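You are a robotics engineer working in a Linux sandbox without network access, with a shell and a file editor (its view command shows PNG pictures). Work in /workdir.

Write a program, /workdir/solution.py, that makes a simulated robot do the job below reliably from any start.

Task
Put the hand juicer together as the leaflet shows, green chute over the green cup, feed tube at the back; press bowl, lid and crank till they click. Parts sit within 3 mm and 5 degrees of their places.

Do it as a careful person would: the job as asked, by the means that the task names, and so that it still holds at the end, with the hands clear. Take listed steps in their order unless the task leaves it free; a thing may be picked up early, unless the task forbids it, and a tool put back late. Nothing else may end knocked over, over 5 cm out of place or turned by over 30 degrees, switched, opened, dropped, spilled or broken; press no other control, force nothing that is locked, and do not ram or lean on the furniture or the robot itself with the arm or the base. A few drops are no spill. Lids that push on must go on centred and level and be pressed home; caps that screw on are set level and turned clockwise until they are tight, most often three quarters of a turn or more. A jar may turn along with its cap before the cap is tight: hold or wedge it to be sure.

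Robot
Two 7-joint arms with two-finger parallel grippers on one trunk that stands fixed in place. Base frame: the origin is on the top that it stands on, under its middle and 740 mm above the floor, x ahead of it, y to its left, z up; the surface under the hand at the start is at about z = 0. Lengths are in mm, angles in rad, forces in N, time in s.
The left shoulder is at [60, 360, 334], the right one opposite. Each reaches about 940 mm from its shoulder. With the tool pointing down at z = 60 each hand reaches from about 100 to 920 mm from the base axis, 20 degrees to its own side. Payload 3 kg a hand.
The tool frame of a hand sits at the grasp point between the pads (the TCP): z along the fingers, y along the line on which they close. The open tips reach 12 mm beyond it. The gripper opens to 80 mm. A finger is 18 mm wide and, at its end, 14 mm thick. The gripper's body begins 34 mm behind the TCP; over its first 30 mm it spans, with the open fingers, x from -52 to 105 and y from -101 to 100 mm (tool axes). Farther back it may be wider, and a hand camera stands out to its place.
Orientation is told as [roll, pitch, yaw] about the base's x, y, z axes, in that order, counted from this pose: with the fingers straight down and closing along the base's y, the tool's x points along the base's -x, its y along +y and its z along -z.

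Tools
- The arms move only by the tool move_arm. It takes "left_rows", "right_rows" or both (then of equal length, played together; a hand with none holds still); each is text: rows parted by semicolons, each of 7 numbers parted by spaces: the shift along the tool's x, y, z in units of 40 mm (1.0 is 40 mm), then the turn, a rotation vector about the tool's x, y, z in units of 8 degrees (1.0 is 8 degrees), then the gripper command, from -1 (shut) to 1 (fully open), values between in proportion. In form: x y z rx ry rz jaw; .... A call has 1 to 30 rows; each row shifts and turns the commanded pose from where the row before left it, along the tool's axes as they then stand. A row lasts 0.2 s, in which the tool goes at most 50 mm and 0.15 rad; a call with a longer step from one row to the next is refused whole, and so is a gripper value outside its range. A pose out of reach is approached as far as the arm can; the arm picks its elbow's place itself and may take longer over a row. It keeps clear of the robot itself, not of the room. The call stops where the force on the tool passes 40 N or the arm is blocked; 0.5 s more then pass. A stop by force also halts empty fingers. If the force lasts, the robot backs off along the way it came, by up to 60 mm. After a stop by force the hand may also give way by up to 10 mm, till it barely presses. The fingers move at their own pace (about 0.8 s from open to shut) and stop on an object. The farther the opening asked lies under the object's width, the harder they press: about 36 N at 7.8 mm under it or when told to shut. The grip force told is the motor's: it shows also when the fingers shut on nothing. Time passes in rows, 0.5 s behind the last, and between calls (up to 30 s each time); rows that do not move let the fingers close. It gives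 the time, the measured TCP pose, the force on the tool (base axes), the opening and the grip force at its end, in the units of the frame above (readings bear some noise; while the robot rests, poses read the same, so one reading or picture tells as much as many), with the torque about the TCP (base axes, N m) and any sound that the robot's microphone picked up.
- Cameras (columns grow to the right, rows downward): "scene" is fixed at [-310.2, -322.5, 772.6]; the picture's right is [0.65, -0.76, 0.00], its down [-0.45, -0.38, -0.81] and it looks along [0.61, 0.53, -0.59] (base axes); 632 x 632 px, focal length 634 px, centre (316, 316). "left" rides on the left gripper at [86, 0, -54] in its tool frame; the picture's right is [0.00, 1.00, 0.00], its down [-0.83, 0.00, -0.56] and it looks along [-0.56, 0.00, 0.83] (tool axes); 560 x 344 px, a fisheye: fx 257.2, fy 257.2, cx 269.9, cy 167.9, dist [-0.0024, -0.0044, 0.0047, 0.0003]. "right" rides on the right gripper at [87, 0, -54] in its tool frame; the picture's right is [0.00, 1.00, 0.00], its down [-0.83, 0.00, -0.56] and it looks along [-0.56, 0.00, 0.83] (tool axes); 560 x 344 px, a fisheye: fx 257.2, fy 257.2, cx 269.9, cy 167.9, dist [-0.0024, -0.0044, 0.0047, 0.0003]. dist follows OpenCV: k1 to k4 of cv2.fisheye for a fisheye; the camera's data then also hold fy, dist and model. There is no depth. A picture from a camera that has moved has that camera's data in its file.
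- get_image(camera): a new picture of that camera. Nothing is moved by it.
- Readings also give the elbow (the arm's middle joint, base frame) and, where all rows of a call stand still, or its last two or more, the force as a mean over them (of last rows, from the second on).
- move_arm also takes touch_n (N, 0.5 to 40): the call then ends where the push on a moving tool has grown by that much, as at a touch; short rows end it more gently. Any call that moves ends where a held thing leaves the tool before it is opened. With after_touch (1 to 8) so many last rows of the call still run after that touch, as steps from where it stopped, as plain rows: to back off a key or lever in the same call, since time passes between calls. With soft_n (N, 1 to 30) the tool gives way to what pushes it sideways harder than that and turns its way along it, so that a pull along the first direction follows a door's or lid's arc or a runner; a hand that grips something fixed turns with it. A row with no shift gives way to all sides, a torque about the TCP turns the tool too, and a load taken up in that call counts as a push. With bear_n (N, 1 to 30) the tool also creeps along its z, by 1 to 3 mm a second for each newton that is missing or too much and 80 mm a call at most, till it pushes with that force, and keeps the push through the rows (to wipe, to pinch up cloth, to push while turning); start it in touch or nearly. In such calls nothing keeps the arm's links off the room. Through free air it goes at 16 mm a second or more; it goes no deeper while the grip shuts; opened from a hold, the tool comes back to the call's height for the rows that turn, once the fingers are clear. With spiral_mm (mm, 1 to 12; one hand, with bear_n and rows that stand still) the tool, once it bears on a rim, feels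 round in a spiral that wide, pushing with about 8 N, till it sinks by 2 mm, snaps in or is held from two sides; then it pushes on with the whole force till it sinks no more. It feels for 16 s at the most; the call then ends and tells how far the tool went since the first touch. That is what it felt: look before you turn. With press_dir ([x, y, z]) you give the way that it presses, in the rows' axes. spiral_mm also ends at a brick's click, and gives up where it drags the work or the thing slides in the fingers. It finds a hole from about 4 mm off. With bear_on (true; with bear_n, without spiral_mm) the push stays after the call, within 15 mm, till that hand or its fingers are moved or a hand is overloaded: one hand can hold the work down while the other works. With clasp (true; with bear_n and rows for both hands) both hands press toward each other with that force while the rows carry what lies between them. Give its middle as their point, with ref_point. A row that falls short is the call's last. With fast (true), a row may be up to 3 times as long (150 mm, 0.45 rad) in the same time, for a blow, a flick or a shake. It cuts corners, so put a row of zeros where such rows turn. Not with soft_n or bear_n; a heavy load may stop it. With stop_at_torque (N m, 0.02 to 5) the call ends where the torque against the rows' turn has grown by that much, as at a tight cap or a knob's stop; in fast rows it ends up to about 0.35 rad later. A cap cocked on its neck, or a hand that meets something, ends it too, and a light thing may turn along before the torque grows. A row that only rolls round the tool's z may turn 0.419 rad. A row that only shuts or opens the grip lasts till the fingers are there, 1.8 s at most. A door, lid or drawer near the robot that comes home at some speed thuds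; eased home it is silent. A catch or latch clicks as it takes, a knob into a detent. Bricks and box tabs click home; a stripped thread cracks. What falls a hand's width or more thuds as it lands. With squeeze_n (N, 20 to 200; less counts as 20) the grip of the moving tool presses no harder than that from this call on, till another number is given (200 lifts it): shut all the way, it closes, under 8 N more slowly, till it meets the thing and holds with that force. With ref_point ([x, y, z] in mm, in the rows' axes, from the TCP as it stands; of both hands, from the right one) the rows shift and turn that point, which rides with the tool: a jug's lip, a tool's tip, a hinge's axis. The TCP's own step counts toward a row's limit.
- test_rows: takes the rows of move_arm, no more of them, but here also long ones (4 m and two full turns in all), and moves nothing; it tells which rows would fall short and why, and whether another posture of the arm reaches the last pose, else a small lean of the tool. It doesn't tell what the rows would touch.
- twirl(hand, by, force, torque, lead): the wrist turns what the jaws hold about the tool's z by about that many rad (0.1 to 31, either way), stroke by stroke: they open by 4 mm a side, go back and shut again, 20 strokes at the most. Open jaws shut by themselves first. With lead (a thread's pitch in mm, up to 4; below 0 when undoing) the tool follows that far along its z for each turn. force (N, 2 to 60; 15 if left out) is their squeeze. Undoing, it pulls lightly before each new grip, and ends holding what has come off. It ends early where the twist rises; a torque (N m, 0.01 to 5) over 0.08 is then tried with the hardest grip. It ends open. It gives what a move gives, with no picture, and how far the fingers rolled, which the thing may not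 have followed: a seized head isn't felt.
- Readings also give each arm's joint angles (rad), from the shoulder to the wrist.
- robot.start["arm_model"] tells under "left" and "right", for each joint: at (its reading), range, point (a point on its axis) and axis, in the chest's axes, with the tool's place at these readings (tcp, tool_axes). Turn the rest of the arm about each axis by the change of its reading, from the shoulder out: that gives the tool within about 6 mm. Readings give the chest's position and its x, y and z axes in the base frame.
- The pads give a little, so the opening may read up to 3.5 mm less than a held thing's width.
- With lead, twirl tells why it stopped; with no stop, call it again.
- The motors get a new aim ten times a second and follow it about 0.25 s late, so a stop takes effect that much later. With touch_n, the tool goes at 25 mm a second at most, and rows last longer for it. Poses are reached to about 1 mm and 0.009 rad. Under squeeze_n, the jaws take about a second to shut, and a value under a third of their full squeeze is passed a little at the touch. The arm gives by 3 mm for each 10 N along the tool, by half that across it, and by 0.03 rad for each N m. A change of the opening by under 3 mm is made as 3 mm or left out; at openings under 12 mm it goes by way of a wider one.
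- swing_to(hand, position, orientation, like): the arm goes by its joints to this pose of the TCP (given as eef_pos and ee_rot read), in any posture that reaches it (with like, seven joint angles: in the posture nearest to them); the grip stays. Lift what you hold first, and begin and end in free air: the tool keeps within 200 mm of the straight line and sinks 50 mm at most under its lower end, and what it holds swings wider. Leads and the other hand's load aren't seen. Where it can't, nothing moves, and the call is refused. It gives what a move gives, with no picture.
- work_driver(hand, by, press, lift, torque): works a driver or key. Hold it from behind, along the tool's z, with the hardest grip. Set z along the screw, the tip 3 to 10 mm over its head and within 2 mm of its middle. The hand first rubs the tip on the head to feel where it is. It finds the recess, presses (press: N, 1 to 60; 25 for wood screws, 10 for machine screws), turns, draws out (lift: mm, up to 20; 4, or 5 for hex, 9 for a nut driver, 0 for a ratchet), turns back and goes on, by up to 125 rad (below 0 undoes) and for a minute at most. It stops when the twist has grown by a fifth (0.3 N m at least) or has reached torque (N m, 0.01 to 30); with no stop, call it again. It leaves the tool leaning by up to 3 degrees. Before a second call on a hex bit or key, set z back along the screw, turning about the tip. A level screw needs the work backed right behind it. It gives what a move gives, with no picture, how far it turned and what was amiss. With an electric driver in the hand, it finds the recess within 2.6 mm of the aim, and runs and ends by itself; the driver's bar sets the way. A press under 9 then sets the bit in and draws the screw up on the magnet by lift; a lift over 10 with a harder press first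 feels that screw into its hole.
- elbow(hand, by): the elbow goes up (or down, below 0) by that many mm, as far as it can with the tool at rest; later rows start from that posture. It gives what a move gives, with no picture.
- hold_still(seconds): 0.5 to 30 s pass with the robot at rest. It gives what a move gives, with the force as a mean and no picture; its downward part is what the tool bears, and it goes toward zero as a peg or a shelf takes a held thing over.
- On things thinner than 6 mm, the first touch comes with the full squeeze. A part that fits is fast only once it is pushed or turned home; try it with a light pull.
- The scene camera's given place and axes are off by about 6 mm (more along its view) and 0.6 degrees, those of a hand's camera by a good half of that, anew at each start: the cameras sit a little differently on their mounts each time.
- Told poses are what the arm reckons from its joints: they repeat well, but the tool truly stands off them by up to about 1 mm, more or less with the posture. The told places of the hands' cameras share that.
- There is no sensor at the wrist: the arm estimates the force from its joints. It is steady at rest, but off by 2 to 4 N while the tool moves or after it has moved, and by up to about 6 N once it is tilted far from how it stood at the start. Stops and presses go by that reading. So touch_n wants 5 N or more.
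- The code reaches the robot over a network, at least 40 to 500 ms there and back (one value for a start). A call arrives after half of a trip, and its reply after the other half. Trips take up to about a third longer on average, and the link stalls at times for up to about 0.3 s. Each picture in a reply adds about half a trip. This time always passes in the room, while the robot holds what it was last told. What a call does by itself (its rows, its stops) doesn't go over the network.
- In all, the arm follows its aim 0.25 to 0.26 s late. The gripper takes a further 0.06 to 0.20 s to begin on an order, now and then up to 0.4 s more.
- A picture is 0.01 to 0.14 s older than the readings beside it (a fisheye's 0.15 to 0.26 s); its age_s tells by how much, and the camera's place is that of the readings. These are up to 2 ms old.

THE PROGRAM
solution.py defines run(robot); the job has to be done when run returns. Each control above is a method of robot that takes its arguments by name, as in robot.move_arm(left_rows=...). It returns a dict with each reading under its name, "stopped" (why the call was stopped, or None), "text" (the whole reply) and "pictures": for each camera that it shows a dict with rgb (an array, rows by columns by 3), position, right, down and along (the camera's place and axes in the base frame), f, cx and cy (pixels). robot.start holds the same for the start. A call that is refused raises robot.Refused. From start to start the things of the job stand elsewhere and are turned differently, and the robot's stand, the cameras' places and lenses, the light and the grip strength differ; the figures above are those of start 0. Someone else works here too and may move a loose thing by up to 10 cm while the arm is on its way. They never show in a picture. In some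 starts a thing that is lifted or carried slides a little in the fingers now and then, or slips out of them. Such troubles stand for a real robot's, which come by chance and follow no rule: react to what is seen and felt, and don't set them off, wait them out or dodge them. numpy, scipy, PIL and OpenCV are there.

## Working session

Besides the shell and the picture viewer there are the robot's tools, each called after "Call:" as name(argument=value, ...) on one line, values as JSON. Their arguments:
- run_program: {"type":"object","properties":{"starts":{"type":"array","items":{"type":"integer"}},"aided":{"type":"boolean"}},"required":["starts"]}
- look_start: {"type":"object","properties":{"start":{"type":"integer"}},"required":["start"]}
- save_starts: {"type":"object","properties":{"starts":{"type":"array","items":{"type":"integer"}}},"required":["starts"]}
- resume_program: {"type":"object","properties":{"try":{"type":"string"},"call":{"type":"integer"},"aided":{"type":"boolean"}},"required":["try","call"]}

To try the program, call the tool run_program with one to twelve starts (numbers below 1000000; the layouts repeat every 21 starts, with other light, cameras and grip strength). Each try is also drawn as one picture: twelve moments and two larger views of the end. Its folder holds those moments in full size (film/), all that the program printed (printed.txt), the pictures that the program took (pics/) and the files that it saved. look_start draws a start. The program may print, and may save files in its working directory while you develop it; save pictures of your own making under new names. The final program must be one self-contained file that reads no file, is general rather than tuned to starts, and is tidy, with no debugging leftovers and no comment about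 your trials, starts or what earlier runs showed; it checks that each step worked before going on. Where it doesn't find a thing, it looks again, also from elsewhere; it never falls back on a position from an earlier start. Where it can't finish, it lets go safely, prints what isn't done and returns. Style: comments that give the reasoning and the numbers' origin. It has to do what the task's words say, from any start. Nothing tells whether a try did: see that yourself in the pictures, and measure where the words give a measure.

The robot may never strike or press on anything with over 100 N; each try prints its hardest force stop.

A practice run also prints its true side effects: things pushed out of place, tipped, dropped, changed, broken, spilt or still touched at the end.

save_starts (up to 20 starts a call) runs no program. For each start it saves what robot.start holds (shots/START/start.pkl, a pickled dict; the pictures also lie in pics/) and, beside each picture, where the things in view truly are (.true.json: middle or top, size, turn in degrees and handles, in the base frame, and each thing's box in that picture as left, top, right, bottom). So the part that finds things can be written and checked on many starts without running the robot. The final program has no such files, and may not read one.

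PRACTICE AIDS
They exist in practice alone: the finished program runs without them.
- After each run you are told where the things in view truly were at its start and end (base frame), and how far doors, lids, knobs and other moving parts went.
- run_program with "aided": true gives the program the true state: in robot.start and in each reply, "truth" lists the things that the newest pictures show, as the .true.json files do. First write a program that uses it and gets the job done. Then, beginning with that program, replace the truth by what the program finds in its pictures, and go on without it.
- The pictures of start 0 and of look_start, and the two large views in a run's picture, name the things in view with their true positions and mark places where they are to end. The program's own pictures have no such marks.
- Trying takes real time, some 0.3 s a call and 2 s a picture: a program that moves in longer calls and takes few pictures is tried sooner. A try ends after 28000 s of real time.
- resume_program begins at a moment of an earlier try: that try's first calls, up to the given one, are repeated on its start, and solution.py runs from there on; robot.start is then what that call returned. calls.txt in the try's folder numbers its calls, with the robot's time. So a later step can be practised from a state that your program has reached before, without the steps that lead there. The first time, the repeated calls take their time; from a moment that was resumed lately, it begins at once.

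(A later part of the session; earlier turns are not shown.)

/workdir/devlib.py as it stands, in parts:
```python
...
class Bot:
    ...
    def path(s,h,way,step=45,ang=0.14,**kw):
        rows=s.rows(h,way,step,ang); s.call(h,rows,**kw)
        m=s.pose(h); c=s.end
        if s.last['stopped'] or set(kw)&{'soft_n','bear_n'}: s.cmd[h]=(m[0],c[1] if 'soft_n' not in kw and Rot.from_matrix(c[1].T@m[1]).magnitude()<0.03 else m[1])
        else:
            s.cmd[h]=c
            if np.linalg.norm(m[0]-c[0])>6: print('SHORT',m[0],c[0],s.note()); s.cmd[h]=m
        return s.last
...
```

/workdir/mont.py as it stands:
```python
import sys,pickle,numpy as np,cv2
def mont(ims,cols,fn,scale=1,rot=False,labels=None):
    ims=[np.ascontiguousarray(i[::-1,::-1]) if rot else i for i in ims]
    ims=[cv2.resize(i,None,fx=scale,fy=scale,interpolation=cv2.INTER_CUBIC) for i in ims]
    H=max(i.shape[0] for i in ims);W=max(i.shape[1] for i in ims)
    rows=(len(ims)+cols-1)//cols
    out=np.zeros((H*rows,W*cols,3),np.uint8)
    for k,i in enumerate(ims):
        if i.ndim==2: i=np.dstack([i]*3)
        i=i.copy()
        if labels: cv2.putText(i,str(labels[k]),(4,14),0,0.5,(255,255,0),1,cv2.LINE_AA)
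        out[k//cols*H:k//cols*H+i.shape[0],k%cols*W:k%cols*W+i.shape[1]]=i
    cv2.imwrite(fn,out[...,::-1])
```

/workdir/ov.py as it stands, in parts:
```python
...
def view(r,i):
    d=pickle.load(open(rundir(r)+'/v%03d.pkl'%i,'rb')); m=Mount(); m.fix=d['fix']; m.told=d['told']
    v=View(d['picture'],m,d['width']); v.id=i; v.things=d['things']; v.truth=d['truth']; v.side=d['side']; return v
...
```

```bash
cd /workdir && cat src/i_job*
```

```text
# ---------------------------------------------------------------------------------------------
# The job

# Where each arm waits, and from where it looks over the bench: bearing, radius, height and pitch.
# The right arm has a wall at its side, so it waits straight ahead.
PARKING = {"left": (1.9, 450, 460), "right": (-0.1, 400, 460)}
LOOKOUTS = {"left": [(0.85, 400, 320, 0.7), (0.15, 450, 320, 0.5), (-0.45, 450, 320, 0.6), (-1.0, 400, 320, 0.7)],
            "right": [(0.35, 430, 320, 0.55), (0.7, 620, 320, 0.45), (1.15, 620, 320, 0.6), (0.95, 400, 320, 0.7)]}
BENCH = lattice(spread(-20, 660, 4), spread(-330, 770, 4), [0])
# Things that can't be mistaken come first, since the place of each one is barred to the rest.
SEARCH_ORDER = ["stand", "lid", "bowl", "cage", "strainer", "auger", "green cup", "pusher", "ring", "washer",
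                "crank", "clear cup", "sieve"]
# True sightings have a merit of 0.2 and more from the lookouts, and of 0.35 and more from close by.
LEAST_MERIT, SURE_MERIT = 0.15, 0.3
# A carry that costs more than this is cramped or strained enough to be worth a regrasp.
AWKWARD = 6.0
# The force reading is off by up to 4 N on the move.
TOUCH = 6.0
ATTEMPTS = 6


class Setback(Exception):
    """A step went wrong. The hands are empty, so it can be tried again."""


class Job:
    def __init__(self, robot):
        readings = dict(robot.start)
        self.arms = [Arm(robot, side, readings) for side in HANDS]
        self.room = Room([arm.kinematics.shoulder * (1, 1, 0) for arm in self.arms])
        self.things = self.room.things
        # The poses, in the stand's frame, of the parts that are on it.
        self.seated = {}
        self.busy = None

    # -- Getting about ----------------------------------------------------------------------------

    def route(self, arm, goal, load=None):
        """Poses that lead up, round and down to a goal. load is a held part's name and pose in the hand."""
        carried = finger_points(arm.opening)
        if load:
            carried = np.vstack([carried, apply(load[1], self.room.clouds[load[0]][::4])])
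        # A loose part may have been moved to anywhere, so the hand stays above all of them.
        tops = np.maximum(self.room.widened(self.room.heights(without=load and load[0]))[-1], TALLEST_PART) + 12

        def rise(tools):
            hull = arm.kinematics.hull(arm.kinematics.solve(tools)[0])
            return self.room.depth(tops, np.hstack([apply(tools, carried), hull]))

        ends = np.array([arm.aim, goal])
        way = arm.kinematics.swing(*shifted(ends, rise(ends)[:, None] * UP))
        # The swing's bulge would carry the hand toward the leaflets and the wall.
        way[:, 0, 3] = np.minimum(way[:, 0, 3], max(*ends[:, 0, 3], 460))
        way[:, 2, 3] = ndimage.maximum_filter1d(way[:, 2, 3] + rise(way), 7)
        return [*way[:-1:3], way[-1], goal]

    def travel(self, arm, goal, load=None):
        if not arm.move(*self.route(arm, goal, load)):
            arm.snags.append(goal)
            raise Setback(f"the {arm.side} arm didn't get to {np.round(goal[:3, 3])}")

    def use(self, arm):
        """Parks the other arm, so that this one has the bench to itself."""
        if self.busy not in (None, arm):
            self.travel(self.busy, self.busy.station(*PARKING[self.busy.side]))
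        self.busy = arm

    # -- Finding the parts ------------------------------------------------------------------------

    def survey(self):
        """Pairs of views of the whole bench."""
        views = []
        for arm in self.arms:
            self.use(arm)
            arm.opening = FULLY_OPEN
            own = []
            for lookout in LOOKOUTS[arm.side]:
                # The pair is 56 mm apart, which gives depths to about 6 mm.
                self.travel(arm, arm.station(*lookout) @ pose((0, -28, 0)))
                own.append(arm.look())
                arm.move(arm.aim @ pose((0, 56, 0)))
                own.append(arm.look())
            arm.mount.calibrate(own)
            views += own
        return views

    def others(self, name):
        return [(SHAPES[other], frame) for other, frame in self.things.items() if other != name]

    def find(self, name, views, places):
        """Looks for a thing at the places, and notes where it is. Returns whether it was found."""
        shape = SHAPES[name]
        if name == "washer" and "ring" in self.things and name not in self.things:
            # Other kits have white rings too; this one lies on the board with the orange ring.
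            places = places[length(places - self.things["ring"][:3, 3]) < 200]
        taken = self.room.footprint([other for other in self.things if other != name], 6)
        places = places[~taken[self.room.cells(places)]]
        frames = list(candidates(views[::2] if len(views) > 8 else views, name, places))
        if name in self.things:
            frames.append(self.things[name])
        fits = [sighting(nearest, name, frame, others=self.others(name))
                for frame in frames if (nearest := showing(views, shape, frame, 6))]
        best = max(fits, key=lambda fit: fit.merit, default=None)
        if best is None or best.merit < LEAST_MERIT:
            return False
        self.things[name] = best.frame
        return True

    def begin(self):
        for arm in self.arms:
            # The hands start close to the back wall, where they have no room to turn.
            x, y, _ = arm.aim[:3, 3]
            arm.move(shifted(arm.aim, (min(500 - x, 0), 0, 380 - arm.aim[2, 3])))
        self.busy = self.arms[1]
        views = self.survey()
        for name in SEARCH_ORDER:
            if not self.find(name, views, BENCH):
                raise Setback(f"the {name} can't be found")
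        self.room.learn(views)

    def near(self, name, radius):
        middle = apply(self.things[name], SHAPES[name].middle)
        return BENCH[length(BENCH[:, :2] - middle[:2]) < radius]

    def search(self, name):
        """Finds a part that isn't where it was: from close by if that does, else from all lookouts."""
        arm, views = self.busy, []
        middle = apply(self.things[name], SHAPES[name].middle)
        bearing = arm.kinematics.bearing(pose(middle))
        radius = np.clip(length((middle - arm.kinematics.shoulder)[:2]) - 40, 380, 720)
        for side in (-70, 70):
            self.travel(arm, arm.station(bearing + side / radius, radius, 260, 0.3))
            views.append(arm.look())
        if not (self.find(name, views, self.near(name, 160)) or self.find(name, self.survey(), BENCH)):
            raise Setback(f"the {name} can't be found")

    # -- Planning ---------------------------------------------------------------------------------

    def seat(self, name):
        """Where a part comes to rest on the juicer."""
        return self.things["stand"] @ pose(SEATS[name] + PROUD.get(name, 0) * UP)

    def spot(self, name, frame, **options):
        return Spot(self.room, self.arms, name, frame, **options)

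    def spot_by_then(self, name, frame, **options):
        """A spot as it will be when the part's turn has come."""
        earlier = {other: self.seat(other) for other in itertools.takewhile(name.__ne__, SEATS)}
        return self.spot(name, frame, things=self.things | earlier, **options)

    def plan(self, start, goal):
        """The best carry that the robot agrees it can reach, or None."""
        for _ in range(25):
            carry = Carry(start, goal, self.busy)
            if carry.cost == np.inf:
                break
            self.use(carry.arm)
            for spot, pick in zip(carry.spots, carry.picks):
                tool = spot.tools(carry.grip)[pick]
                way = carry.arm.kinematics.swing(carry.arm.aim, shifted(tool, HIGH_LOOK * UP))
                way[:, 2, 3] = np.maximum(way[:, 2, 3], way[-1, 2, 3])
                if not carry.arm.reaches([*way[:-1:8], way[-1], tool]):
                    spot.costs[carry.arm, carry.grip][pick] = np.inf
                    break
            else:
                return carry
        return None

    def set_aside(self, name):
        """Moves a part into the open, to where it can be taken in a way that suits its seat."""
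        start, seat = self.spot(name, self.things[name]), self.spot_by_then(name, self.seat(name), leaving=True)
        choices = []
        for place in self.room.open_places(name, 4) if start.is_open else ():
            for frame in restings(name, place):
                onward = Carry(self.spot_by_then(name, frame), seat).cost
                if onward < np.inf:
                    stop = self.spot(name, frame, leaving=True)
                    choices.append((Carry(start, stop).cost + onward, stop))
            if any(cost < AWKWARD + 1 for cost, _ in choices):
                break
        for cost, stop in sorted(choices, key=lambda choice: choice[0])[:4]:
            if cost < np.inf and (carry := self.plan(start, stop)):
                self.carry_out(carry)
                self.confirm(name, [carry.arm.look()], 4)
                return
        raise Setback(f"there is no way to take the {name}")

    # -- Taking and putting -----------------------------------------------------------------------

    def confirm(self, name, views, doubt):
        """Makes sure that a part lies where it is thought to, and refines that pose."""
        expected = self.things[name]
        fit = sighting(views, name, expected, doubt, self.others(name))
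        if fit.merit < SURE_MERIT:
            if not self.find(name, views, self.near(name, 125)):
                self.search(name)
                raise Setback(f"the {name} wasn't where it had been")
            if length(apply(self.things[name] - fit.frame, SHAPES[name].middle)) > 5:
                raise Setback(f"the {name} has moved")
        self.things[name] = fit.frame

    def take(self, carry):
        """Grips the part and returns its pose in the hand."""
        arm, name, grip, pick = carry.arm, carry.name, carry.grip, carry.picks[0]

        def grasp(height=0.0):
            return shifted(above_table(self.things[name] @ grip.tools[pick], grip.opening), height * UP)

        arm.opening = grip.opening
        self.travel(arm, grasp(HIGH_LOOK))
        views = []
        for height, lower, doubt in ((HIGH_LOOK, LOW_LOOK, 3), (LOW_LOOK, 0, 1.5)):
            views.append(arm.look())
            self.confirm(name, views, doubt)
            arm.move(grasp(height), grasp(lower), touch_n=TOUCH)
            miss = (arm.tool - grasp(lower))[:3, 3]
            if length(miss[:2]) > 4 or miss[2] > 2.2:
                arm.snags.append(grasp())
                raise Setback(f"the hand didn't get down to the {name}")
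        arm.grip(0, squeeze_n=grip.squeeze)
        if not grip.holds(arm.width):
            arm.grip(grip.opening)
            arm.snags.append(grasp())
            raise Setback(f"the grip on the {name} failed")
        # The jaws have pulled the part into their middle.
        held = inverse(arm.tool) @ self.things[name]
        return shifted(held, (0, -apply(held, (grip.tools[pick] @ pose(grip.spots[pick[0]]))[:3, 3])[1], 0))

    def in_hand(self, view, carry, held):
        """The held part's pose as a view shows it. The pads fix it but for sliding along them."""
        shape, pivot = SHAPES[carry.name], pose(carry.grip.spots[carry.picks[0][0]])
        turn = 0.03 if carry.name in CORES else 0.004
        fits = [Fit([view], shape, held, sigmas, pivot, carried=True)
                for sigmas in ([0.7, 0.3, 0.5, 0.001, 0.01, turn], [4, 0.3, 4, 0.001, 0.12, turn])]
        return fits[int(fits[1].score > fits[0].score + 0.08)].frame

    def locate_juicer(self, views, others):
        """Fits the stand with all that is on it, and returns how well. It slides a little whenever a
        part is guided onto it. Its height and tilt are left a little free, to take up the camera's errors."""
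        members = {"stand": np.eye(4)} | self.seated
        juicer = joined([(SHAPES[name], frame) for name, frame in members.items()])
        level = yawed(yaw_of(self.things["stand"]), self.things["stand"][:3, 3] * (1, 1, 0))
        for doubt in (2, 10):
            fit = Fit(views, juicer, level, [doubt, doubt, 0.7, 0.003, 0.003, doubt / 130], others=others)
            if fit.score > 0.42:
                self.things.update({name: fit.frame @ frame for name, frame in members.items()})
                return
        raise Setback("the stand isn't where it was")

    def put(self, carry, held, end):
        """Lowers the held part to the carry's start (end 0) or goal (end 1), and lets go."""
        arm, name, grip, spot = carry.arm, carry.name, carry.grip, carry.spots[end]
        seating = spot.leaving and length((spot.frame - self.seat(name))[:3, 3]) < 10
        spin = 0 if name in CORES else yaw_of(inverse(spot.frame) @ spot.tools(grip)[carry.picks[end]] @ held)
        # How high above its place the part has to start, to be clear of what it goes onto or into.
        entry = self.room.depth(self.room.widened(self.room.heights(name))[1], apply(spot.frame, self.room.clouds[name]))

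        def tool(height):
            return shifted((self.seat(name) if seating else spot.frame) @ yawed(spin) @ inverse(held), height * UP)

        def left_to_go():
            return (arm.tool - tool(0))[2, 3]

        self.travel(arm, tool(entry + 14), (name, held))
        for _ in range(3):
            view = arm.look()
            if not grip.holds(arm.width):
                raise Setback(f"the {name} has slipped out")
            held = self.in_hand(view, carry, held)
            if seating:
                self.locate_juicer([view], [(SHAPES[name], view.tool @ held)])
            arm.move(tool(entry + 12), tool(-1.5 if seating else -5), touch_n=TOUCH)
            if seating and left_to_go() > grip.gap + 1 and grip.holds(arm.width):
                arm.bear(8, spiral_mm=3)
            if left_to_go() < grip.gap + 1 or not seating:
                self.things[name] = arm.tool @ held
                arm.grip(grip.opening)
                arm.move(shifted(arm.aim, 70 * UP))
                return
            arm.move(shifted(arm.aim, (entry + 14 - left_to_go()) * UP))
        arm.snags.append(tool(0))
        raise Setback(f"the {name} doesn't go in")

    def carry_out(self, carry):
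        """Moves a part. If that fails, it is put back, or looked for where it has fallen."""
        arm, name = carry.arm, carry.name
        held = self.take(carry)
        try:
            self.put(carry, held, 1)
        except Setback:
            arm.grip(0)
            if carry.grip.holds(arm.width):
                self.put(carry, held, 0)
            else:
                self.things[name] = pose(arm.tool[:3, 3] * (1, 1, 0))
                self.search(name)
            raise

    def check(self, name, views):
        """Makes sure from pictures that a part sits in its place."""
        shape = SHAPES[name]
        self.locate_juicer(views, [(shape, self.things[name])])
        seat, turn = self.seat(name), 0.05 if name in CORES else 1e-4
        # A guided part can hardly be off to the side, but it may be stuck too high.
        doubts = [3, 3, 0.7, 0.005, 0.005, turn] if name in UNGUIDED else [0.8, 0.8, 4, 0.02, 0.02, turn]
        fit = Fit(views, shape, seat, doubts, others=self.others(name))
        self.things[name] = fit.frame
        miss = inverse(seat) @ fit.frame
        if fit.score < 0.3 or length(miss[:2, 3]) > 2.2 or abs(miss[2, 3]) > 3 or length(rotvec(miss)) > 0.06:
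            raise Setback(f"the {name} doesn't sit in its place")
        aside = miss[:3, 3] * (1, 1, 0) * (name in UNGUIDED)
        self.seated[name] = yawed(yaw_of(miss), SEATS[name] + aside + PROUD.get(name, 0) * UP)

    def press(self, name):
        """Pushes a part down with the fingertips till it clicks."""
        push = PRESSES[name]
        spot = self.spot(name, self.things[name], grips=[push])
        carry = self.plan(spot, spot)
        if not carry:
            raise Setback(f"there is no way to press the {name}")
        arm, tool = carry.arm, spot.tools(push)[carry.picks[0]]
        arm.opening = push.opening
        self.travel(arm, shifted(tool, 8 * UP))
        # These clips take about 20 N. At 3 mm for each 10 N, the arm's give is part of the way.
        for force in (26, 36):
            arm.move(shifted(tool, -20 * UP), touch_n=force, step=1.5)
            arm.move(shifted(tool, 8 * UP))
            if any(arm.sounds for arm in self.arms):
                self.seated[name][2, 3] = SEATS[name][2]
                return
        raise Setback(f"the {name} doesn't click")

    # -- The leaflet's steps ----------------------------------------------------------------------

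    def clear_the_way(self):
        """Moves into the open what would be hard to take once the juicer has grown beside it."""
        for name in reversed(SEATS):
            start, seat = self.spot_by_then(name, self.things[name]), self.spot_by_then(name, self.seat(name), leaving=True)
            if Carry(start, seat).cost > AWKWARD:
                try:
                    self.set_aside(name)
                except Setback as setback:
                    print(f"Left for later, as {setback}.")

    def bring(self, name):
        """Gets a part to its seat, or at least one move nearer to it."""
        start = self.spot(name, self.things[name])
        loose = [other for other in SEATS if other != name and other not in self.seated]
        if carry := self.plan(start, self.spot(name, self.seat(name), leaving=True)):
            for arm in self.arms:
                arm.sounds.clear()
            self.carry_out(carry)
            self.check(name, [carry.arm.look()])
        elif start.is_open or not loose:
            self.set_aside(name)
        else:
            gaps = [length(apply(self.things[other], SHAPES[other].points) - start.frame[:3, 3]).min() for other in loose]
            self.set_aside(loose[np.argmin(gaps)])

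    def assemble(self, name):
        for _ in range(ATTEMPTS):
            try:
                if name not in self.seated:
                    self.bring(name)
                if name in self.seated:
                    return name in PRESSES and self.press(name)
            except Setback as setback:
                print(f"Trying again, as {setback}.")
        raise Setback(f"the {name} isn't in its place")

    def work(self):
        for name in SEATS:
            if name not in self.seated:
                self.assemble(name)

    def finish(self):
        self.travel(self.busy, self.busy.station(*PARKING[self.busy.side]))


def run(robot):
    job = Job(robot)
    try:
        job.begin()
        job.clear_the_way()
        job.work()
    except Setback as setback:
        print(f"Not done: {setback}.")
    job.finish()
```

```bash
cd /workdir && cat devjob.py sm.py ov.py build.py ed.py solution.py; cat tmp/pl1.py; cat data.py; ls runs
```

```text
"""dev wrapper: logs, saves views and state"""
import sys,pickle,time,os,traceback
sys.path.insert(0,'/workdir')
import lib
from lib import *
from data import NAMES
LOG=open('log.txt','a')
def log(*a): print(*a,file=LOG,flush=True)
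f1=lambda a,n=1: ' '.join('%.*f'%(n,x) for x in np.ravel(a))
class Spy:
    def __init__(s,robot,n=0): s.r=robot; s.n=n; s.start=robot.start; s.Refused=robot.Refused; s.truth={NAMES.get(t['name'],t['name']):t for t in robot.start.get('truth') or []}; s.pics=0; s.clock=0
    def __getattr__(s,k):
        if k.startswith('__'): raise AttributeError(k)
        def call(**kw):
            s.n+=1
            r=getattr(s.r,k)(**kw); s.clock=r.get('clock',s.clock)
            for t in r.get('truth') or []: s.truth[NAMES.get(t['name'],t['name'])]=t
            if k=='move_arm':
                h='left' if 'left_rows' in kw else 'right'; o={a:b for a,b in kw.items() if not a.endswith('rows') and a!='press_dir'}
                if o or r['stopped'] or 'heard' in r or any('leant' in a or 'of reach' in a for a in r): log('      #%d t%.0f'%(s.n,s.clock),h[0],o,'pos',f1(r[h+'_eef_pos']),'F',f1(r[h+'_ft_force']),'w %.1f'%r[h+'_width'],(r['stopped'] or '').replace('the force on the tool changed by as much as was asked','TOUCH').split('; the comm')[0][:150],r.get('heard',''),[a for a in r if 'reach' in a or 'leant' in a or 'spiral' in a or 'sank' in a])
            if k=='test_rows' and any('fall short' in a for a in r): log('      #%d test:'%s.n,r['text'][:200].replace('\n',' / '))
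            return r
        return call
def true_frame(spy,n):
    t=spy.truth.get(n)
    if not t: return None
    s=SHAPES[n]; f=yawed(np.radians(t['yaw']),t['centre'])
    return shifted(f,-f[:3,:3]@(s.middle if n in('bowl','crank') else s.middle*(0,0,1)))
def err(spy,n,frame):
    T=true_frame(spy,n)
    if T is None: return ''
    if n=='crank' and tilt_of(frame)>0.3: return 'err '+f1(apply(frame,SHAPES[n].middle)-spy.truth[n]['centre'])
    return 'err '+f1((frame-T)[:3,3])+(' y%.1f'%np.degrees(wrap(yaw_of(frame)-yaw_of(T))) if n in CORES else '')
SPY=[None]; JOB=[None]; VIEWS=[]
_look=Arm.look
def look(arm):
    v=_look(arm); k=len(VIEWS); v.id=k; VIEWS.append(1)
    pickle.dump(dict(picture={a:b for a,b in v.picture.items()},width=v.width,side=arm.side,fix=arm.mount.fix,told=arm.mount.told,things=dict(JOB[0].things),truth=dict(SPY[0].truth)),open('v%03d.pkl'%k,'wb'))
    return v
Arm.look=look
_Fit=Fit.__init__
def fit_init(s,views,shape,frame,sigmas,axes=None,others=(),carried=False):
    _Fit(s,views,shape,frame,sigmas,axes,others,carried)
    who=sys._getframe(1).f_code.co_name
    if who=='<listcomp>': who=sys._getframe(2).f_code.co_name
    if who not in('sighting',): log('    fit',who,[getattr(v,'id','') for v in views],'score %.2f shown %.2f'%(s.score,s.shown),'step',f1(s.step[:3]),'/',f1(np.degrees(s.step[3:])))
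Fit.__init__=fit_init
_sight=lib.sighting
def sight(views,name,frame,*a,**k):
    f=_sight(views,name,frame,*a,**k)
    if len(views)<4 and sys._getframe(1).f_code.co_name!='find': log('    sight',sys._getframe(1).f_code.co_name,name,[v.id for v in views],'merit %.2f score %.2f'%(f.merit,f.score),'at',f1(f.frame[:3,3]),'step',f1(f.step[:3]),err(SPY[0],name,f.frame))
    return f
lib.sighting=sight
class DevJob(Job):
    def save(s,tag):
        spy=SPY[0]
        for a in s.arms: a.robot=None
        R=s.arms[0].readings; R.pop('pictures',None)
        pl=s.room.places; s.room.places=None
        pickle.dump((s,spy.n,spy.truth),open('state_%s.pkl'%tag.replace(' ','_'),'wb')); s.room.places=pl
        for a in s.arms: a.robot=spy
    def begin(s):
        super().begin()
        for n in SHAPES: log('  found',n,f1(s.things[n][:3,3],0),err(SPY[0],n,s.things[n]))
    def assemble(s,name,*a):
        log('== %s call %d t%.0f real %.0f'%(name,SPY[0].n,SPY[0].clock,time.time()-T0)); s.save(name); return super().assemble(name,*a)
    def plan(s,*a,**k):
        c=super().plan(*a,**k)
        if c: log('  plan',c.name,c.arm.side,'grip',GRIPS[c.name].index(c.grip) if c.grip in GRIPS[c.name] else 'press','cost %.1f'%c.cost,'lean',f1([tilt_of(q.tools(c.grip)[i]@FINGERS_DOWN) for q,i in zip(c.spots,c.picks)],2),'to',f1(c.spots[1].frame[:3,3],0))
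        else: log('  no plan')
        return c
    def in_hand(s,view,carry,held,*a):
        h=super().in_hand(view,carry,held,*a); log('    held',err(SPY[0],carry.name,view.tool@h),'stand',err(SPY[0],'stand',s.things['stand'])); return h
    def check(s,name,*a,**k):
        try: return super().check(name,*a,**k)
        finally:
            A,B=true_frame(SPY[0],'stand'),true_frame(SPY[0],name)
            if A is not None and B is not None: m=inverse(A@pose(SEATS[name]))@B; log('    TRUE miss',f1(m[:3,3]),'y%.1f'%np.degrees(yaw_of(m)) if name in CORES else '','stand',err(SPY[0],'stand',s.things['stand']))
_si=Setback.__init__
def si(s,*a): Exception.__init__(s,*a); log('  !!',*a)
Setback.__init__=si
T0=time.time()
def run(robot,state=None):
    spy=SPY[0]=Spy(robot)
    if state:
        job,spy.n,truth=pickle.load(open(state,'rb')); spy.truth={**truth,**spy.truth}; JOB[0]=job
        job.room.places=Room([]).places
        for a in job.arms:
            a.robot=spy; a.readings.update(robot.start); a.aim=a.tool; a.snags=getattr(a,'snags',[])
        job.begin=job.clear_the_way=lambda:None
        if isinstance(job.seated,list): job.seated={n:pose(SEATS[n]) for n in job.seated}
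        DevJob.save=lambda s,t:None
    else: job=JOB[0]=DevJob(spy)
    lib.Job=lambda robot:job
    try: lib.run(spy)
    except Exception: log(traceback.format_exc()); print(traceback.format_exc()[-600:])
    log('end t%.0f real %.0f'%(spy.clock,time.time()-T0))
"""sm.py run... : compact summary of log.txt"""
import sys,re,glob
for d in [d for r in sys.argv[1:] for d in sorted(glob.glob('/workdir/runs/%03d_start%s'%(int(r.split(':')[0]),(r+':*').split(':')[1])))]:
    out=[]; cur=d[14:]+':'; hand=[]
    for l in open(d+'/log.txt'):
        l=l.strip(); w=l.split()
        if not l: continue
        if l.startswith('=='): out.append(cur); m=re.match(r'== (.*) call (\d+)',l); cur='%s#%s'%(m[1][:7],m[2])
        elif l.startswith('found'):
            e=[abs(float(x)) for x in l.split('err')[1].split()[:2]] if 'err' in l else [0]
            if max(e)>4: cur+=' '+l
        elif l.startswith('plan'):
            m=re.match(r'plan (.*) (left|right) grip (\w+) cost (\S+) lean (\S+) (\S+) to (.*)',l)
            if m[3]!='press': cur+=' %s%s%s %.1f/%.1f'%('' if cur.startswith(m[1][:7]) else '['+m[1]+' to '+m[7]+']',m[2][0].upper(),m[3].strip('0'),float(m[5]),float(m[6]))
        elif l.startswith('sight'):
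            m=float(l.split('merit')[1].split()[0])
            if m<0.36: cur+=' m%.2f(v%s)'%(m,re.search(r'(\d+)\]',l)[1])
        elif l.startswith('fit in_hand'):
            hand.append((float(w[4]),l.split('step')[1].strip(),w[2]))
            if len(hand)==2:
                if hand[1][0]>hand[0][0]+0.08: cur+=' SLID%s(%.2f>%.2f %s)'%(hand[1][2],hand[0][0],hand[1][0],hand[1][1])
                elif hand[0][0]<0.45: cur+=' hand%s%.2f'%(hand[0][2],hand[0][0])
                hand=[]
        elif l.startswith('fit'):
            s=float(l.split('score')[1].split()[0])
            if s<0.5 or (w[1]=='calibrate' and s<0.8): cur+=' %s%s%.2f'%(w[1][:6],w[2],s)
        elif l.startswith('TRUE'):
            v=[float(x.lstrip('y')) for x in l.split('stand')[0].split()[2:]]
            if max(map(abs,v[:2]))>1.6 or (len(v)>3 and abs(v[3])>1.5): cur+=' MISS%s'%v
        elif l.startswith('!!'): cur+=' !!'+l[3:]
        elif l.startswith('#'):
            if 'test:' in l: cur+=' t'
            elif 'spiral' in l: cur+=' spiral'+w[0]
            elif 'snap' in l: cur+=' snap'
            elif 'TOUCH' not in l and ('stopped' in l or not l.endswith('  []')): cur+=' <%s %s>'%(w[0],l.split(' w ')[1][:140])
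        elif l.startswith('held'): pass
        else: cur+=' {'+l[:110]+'}'
    print(' | '.join(out+[cur]))
"""ov.py run ids [names] : overlay of the things as known at the NEXT view"""
import sys,pickle,glob,os
sys.path.insert(0,'/workdir')
from lib import *
from mont import mont
def rundir(r): return glob.glob('/workdir/runs/%03d_start%s'%(int(str(r).split(':')[0]),(str(r)+':*').split(':')[1]))[0]
def view(r,i):
    d=pickle.load(open(rundir(r)+'/v%03d.pkl'%i,'rb')); m=Mount(); m.fix=d['fix']; m.told=d['told']
    v=View(d['picture'],m,d['width']); v.id=i; v.things=d['things']; v.truth=d['truth']; v.side=d['side']; return v
def draw(v,items,k=1.5,every=3):
    im=cv2.resize(v.rgb,None,fx=k,fy=k,interpolation=cv2.INTER_CUBIC)
    for s,f in items:
        for q in Trace(v,s,f,1,[o for o in items if o[1] is not f]).pixels[::every]: cv2.circle(im,tuple(((q+0.5)*k).astype(int)),0,(255,0,0))
    return im
if __name__=='__main__':
    r=sys.argv[1]; ids=list(map(int,sys.argv[2].split(','))); k=float(sys.argv[3]) if len(sys.argv)>3 else 1.2; ims=[]
    for i in ids:
        v=view(r,i); th=view(r,i+1).things if os.path.exists(rundir(r)+'/v%03d.pkl'%(i+1)) else v.things
        ims.append(draw(v,[(SHAPES[n],f) for n,f in th.items()],k))
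    mont(ims,2 if k>1 else 3,'/workdir/tmp/o.png',1,labels=list(map(str,ids)))
import glob,sys
def text(): return ''.join(open(f).read() for f in sorted(glob.glob('/workdir/src/*.py'))).rstrip()+'\n'
if __name__=='__main__':
    t=text(); open('/workdir/lib.py','w').write(t)
    if len(sys.argv)>1 and sys.argv[1]=='final': open('/workdir/solution.py','w').write(t)
def sub(f,a,b):
    f='/workdir/'+f; t=open(f).read(); assert t.count(a)==1,(f,a,t.count(a)); open(f,'w').write(t.replace(a,b))
def cut(f,a,b,new=''):
    f='/workdir/'+f; t=open(f).read(); assert t.count(a)==1,(f,a,t.count(a)); i=t.index(a); j=t.index(b,i) if b else len(t); open(f,'w').write(t[:i]+new+t[j:])
import sys; sys.path.insert(0,'/workdir')
import devjob
def run(robot): devjob.run(robot)
import sys; sys.path.insert(0,'/workdir')
from data import *
import time
places=lattice(np.arange(-20,660,4.),np.arange(-330,770,4.),[0])
st=pickle.load(open('shots/0/start.pkl','rb')); arms=[Arm(None,h,st) for h in HANDS]
for r in [x for x in surveys() if x.split('start')[1] in sys.argv[1].split(',')]:
    V,T=survey(r); room=Room([a.kinematics.shoulder*(1,1,0) for a in arms]); k=r.split('start')[1]
    room.things=pickle.load(open('tmp/room_%s.pkl'%k,'rb'))[0]
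    t=time.time(); room.learn(V); line=[]; t1=time.time()
    pickle.dump((room.things,room.fixed,room.bare),open('tmp/room_%s.pkl'%k,'wb')); busy=arms[1]
    for n in SEATS:
        goal=T['stand']@pose(SEATS[n]); A=Spot(room,arms,n,room.things[n]); B=Spot(room,arms,n,goal,True); o=Carry(A,B,busy)
        if np.isfinite(o.cost): busy=o.arm; line.append('%s %s%s %.1f t%.1f/%.1f'%(n[:6],o.arm.side[0].upper(),GRIPS[n].index(o.grip) or '',o.cost,*[tilt_of(s.tools(o.grip)[i]@FINGERS_DOWN) for s,i in zip(o.spots,o.picks)]))
        else: line.append('%s NONE %s'%(n,[(np.isfinite(A.costs[q]).sum().item(),np.isfinite(B.costs[q]).sum().item()) for q in A.costs]))
        room.things[n]=goal
        if n in PRESSES: line.append('P'+'/'.join('%.1f'%c.min() for c in Spot(room,arms,n,goal,grips=[PRESSES[n]]).costs.values()))
    print(r[9:],'%.0f+%.0fs'%(t1-t,time.time()-t1),' | '.join(line),flush=True)
from dv import *
def load(r): return pickle.load(open('/workdir/runs/%s/pics.pkl'%r,'rb'))
def calib(M,V,h,fx):
    m=M[h]; m.fix=pose(fx[:3],fx[3:])
    Q=[v for v in V if v.h==h and v.width>79] or [v for v in V if v.h==h and 71<v.width<73]
    mg=View({**Q[0].picture,'rgb':np.max([v.rgb for v in Q],0)},m,0); mg.hand=[]
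    half=np.mean([v.width for v in Q])/2
    pads=Wire(*[[(x,s*(half+y),z) for x,y,z in PAD_CORNERS] for s in(-1,1)])
    f=Fit([mg],pads,np.eye(4),[3,3,4,1e-4,1e-4,1e-4],m.told@m.fix,carried=True)
    m.fix=inverse(m.told)@inverse(f.frame)@m.told@m.fix
def set11():
    M={h:Mount() for h in HANDS}; V=mkviews(load('008_start11')+load('009_start11')+load('010_start11'),M)
    calib(M,V,'right',[1.6,-6.3,-2.8,-0.002,-0.0002,0.0072]); calib(M,V,'left',[3.5,-1.9,-3.9,0.0013,0.0061,-0.0012]); return V
def set5():
    M={h:Mount() for h in HANDS}; V=mkviews(load('007_start5'),M); V6=mkviews(load('006_start5'),M)
    calib(M,V+V6,'right',[3.4,3.8,-3.7,-0.002,0.0062,-0.0026]); M['left'].calibrate([v for v in V+V6 if v.h=='left' and 23<v.width<25][:2]); return V,V6
def tags(V,*t): return [v for v in V if v.tag in t]
def an(V,n): return tags(V,n+' above',n+' near')
import glob,os
NAMES={'juicer stand':'stand','clear juice cup':'clear cup','green pulp cup':'green cup','pip sieve':'sieve','orange sealing ring':'ring','juicing bowl':'bowl','green wiper cage':'cage','steel strainer':'strainer','brown auger':'auger','white thrust washer':'washer','juicer lid':'lid','green pusher':'pusher','crank':'crank'}
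def surveys(): return sorted([os.path.basename(os.path.dirname(p)) for p in glob.glob('/workdir/runs/01[23]_*/pics.pkl')],key=lambda r:int(r.split('start')[1]))
def survey(r):
    M={h:Mount() for h in HANDS}; V=mkviews(load(r),M)
    for h in HANDS:
        if not M[h].calibrate([v for v in V if v.h==h]): print('NO CALIB',r,h)
    T={}
    for t in V[0].truth:
        if t['name'] in NAMES:
            n=NAMES[t['name']]; s=SHAPES[n]; f=yawed(np.radians(t['yaw']),t['centre'])
            T[n]=shifted(f,-f[:3,:3]@(s.middle if n in('bowl','crank') else s.middle*(0,0,1)))
            T[n+'_raw']=t
    return V,T
003_start5
004_start3
005_start5
006_start5
007_start5
008_start11
009_start11
010_start11
011_start11
012_start0
012_start6
013_start1
013_start10
013_start12
013_start13
013_start14
013_start17
013_start2
013_start3
013_start4
013_start9
014_start2
015_start5
016_start5
017_start5
018_start5
019_start0
019_start6
019_start9
```

```bash
cd /workdir && python3 sm.py 19; ls runs/019_start0 | head -100; tail -45 runs/019_start0/log.txt | cut -c1-220
```

```text
019_start0: found sieve 112 128 0 err -4.9 1.9 0.3 found crank 440 149 22 err -4.9 0.9 1.8 [crank to 469 286 11]L1 0.3/0.7 SLID[18](0.47>0.62 2.7 -0.0 -4.4 / 0.0 -8.0 -1.4) [washer to 225 113 0]R 0.0/0.0 m0.32(v21) <#90 25.9 stopped in row 2 (right hand): the force on the tool passed its limit at 40 N (the readings are from after the stop)  []> | clear c#94 R 0.0/0.0 | green c#113 R 0.0/0.0 | sieve#132 R 0.3/0.3 | ring#150 R 0.3/0.3 | bowl#168 L 0.0/0.0 snap | cage#195 R 0.6/0.6 SLID[46](0.23>0.38 -4.3 0.4 -0.3 / 0.0 -0.9 -0.3) | straine#213 t t t R 0.6/0.5 | auger#234 R 0.0/0.0 | washer#252 R 0.0/0.0 | lid#270 L 0.3/0.3 snap | pusher#296 R 0.0/0.0 | crank#314 L 0.4/1.2 spiral#331 <#332 37.7  thud, thud []>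 check[71]0.34 !!the crank doesn't sit in its place MISS[133.0, -244.5, -196.5, 80.0] R 0.0/0.0 m0.10(v72) !!the crank wasn't where it had been {no plan} !!there is no way to take the crank {no plan} !!there is no way to take the crank {no plan} !!there is no way to take the crank {no plan} !!there is no way to take the crank !!the crank isn't in its place {end t688 real 853}
019_start6: !!there is no way to take the sieve !!there is no way to take the clear cup | clear c#53 {no plan} !!there is no way to take the clear cup {no plan} !!there is no way to take the clear cup {no plan} !!there is no way to take the clear cup {no plan} !!there is no way to take the clear cup {no plan} !!there is no way to take the clear cup {no plan} !!there is no way to take the clear cup !!the clear cup isn't in its place {end t103 real 184}
019_start9: [crank to 434 -123 11]R1 0.2/0.4 SLID[18](0.49>0.58 -2.3 -0.1 4.3 / -0.0 0.8 2.6) | clear c#71 R 0.3/0.3 locate[22]0.10 locate[22]0.11 !!the stand isn't where it was R 0.3/0.3 locate[26]0.10 locate[26]0.09 !!the stand isn't where it was R 0.3/0.3 locate[30]0.11 locate[30]0.09 !!the stand isn't where it was R 0.3/0.3 locate[34]0.09 locate[34]0.11 !!the stand isn't where it was R 0.3/0.3 locate[38]0.10 locate[38]0.10 !!the stand isn't where it was R 0.3/0.3 locate[42]0.09 locate[42]0.10 !!the stand isn't where it was !!the clear cup isn't in its place {end t376 real 491}
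calls.txt
film
film.png
log.txt
pics
printed.txt
solution.py
state_auger.pkl
state_bowl.pkl
state_cage.pkl
state_clear_cup.pkl
state_crank.pkl
state_green_cup.pkl
state_lid.pkl
state_pusher.pkl
state_ring.pkl
state_sieve.pkl
state_strainer.pkl
state_washer.pkl
v000.pkl
v001.pkl
v002.pkl
v003.pkl
v004.pkl
v005.pkl
v006.pkl
v007.pkl
v008.pkl
v009.pkl
v010.pkl
v011.pkl
v012.pkl
v013.pkl
v014.pkl
v015.pkl
v016.pkl
v017.pkl
v018.pkl
v019.pkl
v020.pkl
v021.pkl
v022.pkl
v023.pkl
v024.pkl
v025.pkl
v026.pkl
v027.pkl
v028.pkl
v029.pkl
v030.pkl
v031.pkl
v032.pkl
v033.pkl
v034.pkl
v035.pkl
v036.pkl
v037.pkl
v038.pkl
v039.pkl
v040.pkl
v041.pkl
v042.pkl
v043.pkl
v044.pkl
v045.pkl
v046.pkl
v047.pkl
v048.pkl
v049.pkl
v050.pkl
v051.pkl
v052.pkl
v053.pkl
v054.pkl
v055.pkl
v056.pkl
v057.pkl
v058.pkl
v059.pkl
v060.pkl
v061.pkl
v062.pkl
v063.pkl
v064.pkl
v065.pkl
v066.pkl
v067.pkl
v068.pkl
v069.pkl
v070.pkl
v071.pkl
v072.pkl
v073.pkl
v074.pkl
  plan pusher right grip 0 cost 1.7 lean 0.00 0.01 to 374 175 159
    sight confirm pusher [64] merit 0.57 score 0.71 at 362.2 -93.7 0.7 step 0.9 0.6 -0.6 err 1.2 -0.7 1.5
      #302 t578 r {'touch_n': 6.0} pos 362.9 -93.9 73.5 F -0.5 -2.1 -0.4 w 50.3   []
    sight confirm pusher [64, 65] merit 0.55 score 0.65 at 361.7 -93.2 0.0 step -0.5 0.6 -0.7 err 0.7 -0.2 0.8
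      #305 t583 r {'touch_n': 6.0} pos 361.4 -93.3 32.5 F 1.9 -2.7 -1.7 w 50.3   []
      #306 t584 r {'squeeze_n': 200} pos 361.2 -93.3 32.6 F 1.9 -2.6 -1.6 w 35.1   []
    fit in_hand [66] score 0.68 shown 0.72 step -0.3 0.1 -0.0 / 0.0 0.6 -0.0
    fit in_hand [66] score 0.68 shown 0.72 step -0.3 0.1 -0.0 / 0.0 0.9 -0.0
    held err 0.3 1.0 1.0 stand err -2.9 0.1 -0.5 y0.1
    fit locate_juicer [66] score 0.62 shown 0.97 step -0.6 2.1 0.4 / -0.1 -0.1 -0.3
      #310 t594 r {'touch_n': 6.0} pos 374.2 174.2 192.8 F 1.4 -1.6 -0.1 w 35.1 stopped in row 2 (right hand): TOUCH  []
    fit locate_juicer [67] score 0.62 shown 0.92 step -0.1 -0.4 0.3 / -0.2 -0.0 -0.0
    fit check [67] score 0.66 shown 0.78 step 0.7 0.3 -1.0 / -0.4 0.0 0.0
    TRUE miss 1.0 -0.3 -0.8  stand err -1.2 0.8 0.3 y-0.2
== crank call 314 t597 real 717
  plan crank left grip 0 cost 4.1 lean 0.37 1.20 to 347 176 176
    sight confirm crank [68] merit 0.52 score 0.66 at 469.9 292.0 7.6 step 0.9 1.5 -3.9 err -0.8 0.4 -1.2
      #321 t616 l {'touch_n': 6.0} pos 449.9 380.3 56.3 F 0.1 0.1 1.3 w 38.5   []
    sight confirm crank [68, 69] merit 0.49 score 0.59 at 470.6 292.0 7.8 step 0.3 -0.1 0.8 err -0.6 0.3 -0.4
      #324 t620 l {'touch_n': 6.0} pos 450.9 380.5 16.9 F 0.7 1.4 0.2 w 38.5   []
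      #325 t621 l {'squeeze_n': 200} pos 450.8 380.6 17.0 F 0.7 1.4 0.3 w 20.7   []
    fit in_hand [70] score 0.48 shown 0.91 step -0.1 0.5 0.1 / 0.0 0.3 1.5
    fit in_hand [70] score 0.52 shown 0.91 step -1.4 0.3 1.6 / -0.0 -3.5 1.1
    held err 3.0 -2.9 0.7 y-2.8 stand err -1.2 0.8 0.3 y-0.2
    fit locate_juicer [70] score 0.65 shown 0.13 step 1.2 -1.6 2.0 / 0.1 -0.0 0.5
      #330 t638 l {'touch_n': 6.0} pos 354.4 100.3 244.4 F 3.4 -0.3 -1.8 w 20.7 stopped in row 2 (left hand): TOUCH  []
      #331 t647 l {'bear_n': 8, 'spiral_mm': 3} pos 355.7 96.9 193.7 F 2.5 0.2 -0.3 w 20.7 stopped in row 5 (left hand): it sank and bears again, or is held from two sides  []
      #332 t648 l {} pos 355.7 96.9 193.7 F 2.5 0.4 -1.0 w 37.7  thud, thud []
    fit locate_juicer [71] score 0.68 shown 0.05 step 0.3 0.5 2.6 / 0.1 0.0 -1.0
    fit check [71] score 0.34 shown 0.95 step 1.6 0.1 1.5 / -1.4 0.2 -5.1
  !! the crank doesn't sit in its place
    TRUE miss 133.0 -244.5 -196.5 y80.0 stand err -2.3 -0.7 2.6 y-0.7
  plan crank right grip 0 cost 1.5 lean 0.02 0.00 to 345 174 178
    sight confirm crank [72] merit 0.10 score 0.21 at 340.4 172.2 175.5 step -5.9 0.7 -2.8 err 236.9 130.2 198.0 y-82.5
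  !! the crank wasn't where it had been
  no plan
  !! there is no way to take the crank
  no plan
  !! there is no way to take the crank
  no plan
  !! there is no way to take the crank
  no plan
  !! there is no way to take the crank
  !! the crank isn't in its place
end t688 real 853
```

View /workdir/start0/pics/000_scene.png

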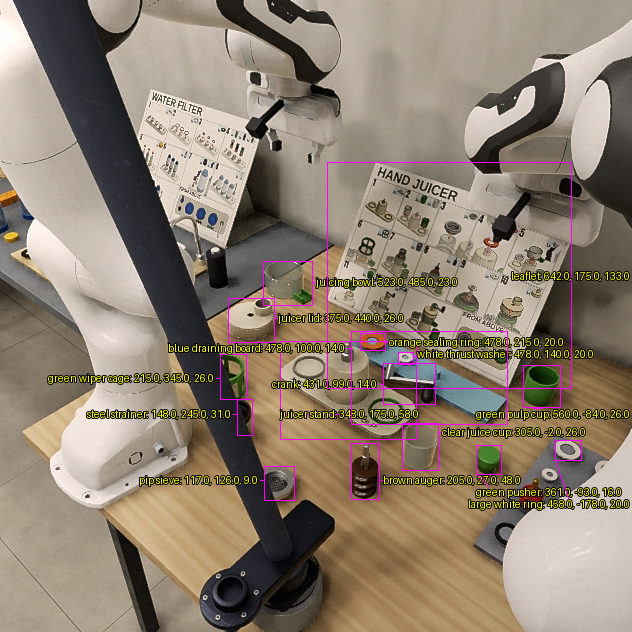

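```bash
cd /workdir && cat > tmp/c1.py <<'E'
import sys; sys.path.insert(0,'/workdir')
from ov import *
from mont import mont
ims=[cv2.resize(view('19:0',i).rgb,None,fx=1.5,fy=1.5,interpolation=cv2.INTER_CUBIC) for i in (68,69,70,71)]
mont(ims,2,'/workdir/tmp/o.png',1,labels=['68','69','70','71'])
E
python3 tmp/c1.py; grep -n "crank" -A14 runs/018_start5/log.txt | tail -40 | cut -c1-200
```

```text
49:== crank call 299 t513 real 136
50:  plan crank right grip 0 cost 1.2 lean 0.09 0.00 to 350 78 176
51:    sight confirm crank [12] merit 0.44 score 0.60 at 475.3 24.1 11.7 step -1.4 0.4 -1.7 err 0.4 2.2 4.2 y1.1
52-      #305 t521 r {'touch_n': 6.0} pos 465.5 -55.7 99.8 F 1.6 1.4 0.5 w 37.7   []
53:    sight confirm crank [12, 13] merit 0.49 score 0.63 at 474.9 24.0 11.6 step -0.1 -0.0 -0.1 err 0.0 2.2 4.1 y0.6
54-      #308 t525 r {'touch_n': 6.0} pos 466.3 -55.5 59.7 F 0.0 0.2 0.6 w 37.7   []
55-      #309 t526 r {'squeeze_n': 200} pos 466.1 -55.5 59.8 F 0.0 0.1 0.9 w 20.9   []
56-    fit in_hand [14] score 0.57 shown 0.83 step -0.8 -0.3 0.1 / 0.0 -0.1 0.1
57-    fit in_hand [14] score 0.58 shown 0.83 step -1.3 -0.2 0.5 / -0.0 0.2 -0.0
58-    held err -1.1 -0.2 0.7 y0.4 stand err -1.3 -0.8 0.2 y-0.4
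59-    fit locate_juicer [14] score 0.65 shown 0.95 step -0.5 0.5 0.1 / 0.1 -0.1 -0.1
60-      #313 t533 r {'touch_n': 6.0} pos 351.3 2.1 229.4 F 1.6 -1.4 2.6 w 20.9   []
61-    fit locate_juicer [15] score 0.65 shown 0.92 step 0.1 0.4 -0.3 / 0.1 -0.1 -0.1
62-    fit check [15] score 0.59 shown 1.00 step 0.9 -0.5 0.1 / 0.2 0.7 -1.2
63-    TRUE miss 1.9 -1.0 0.5 y-1.0 stand err -0.4 -0.3 -0.3 y-0.5
64:  plan crank right grip press cost 1.6 lean 0.01 0.01 to 350 77 176
65-      #321 t548 r {'touch_n': 26} pos 349.9 78.0 217.8 F 0.1 -0.1 2.7 w 0.0 stopped in row 18 (right hand): TOUCH snap []
66-end t556 real 179
```

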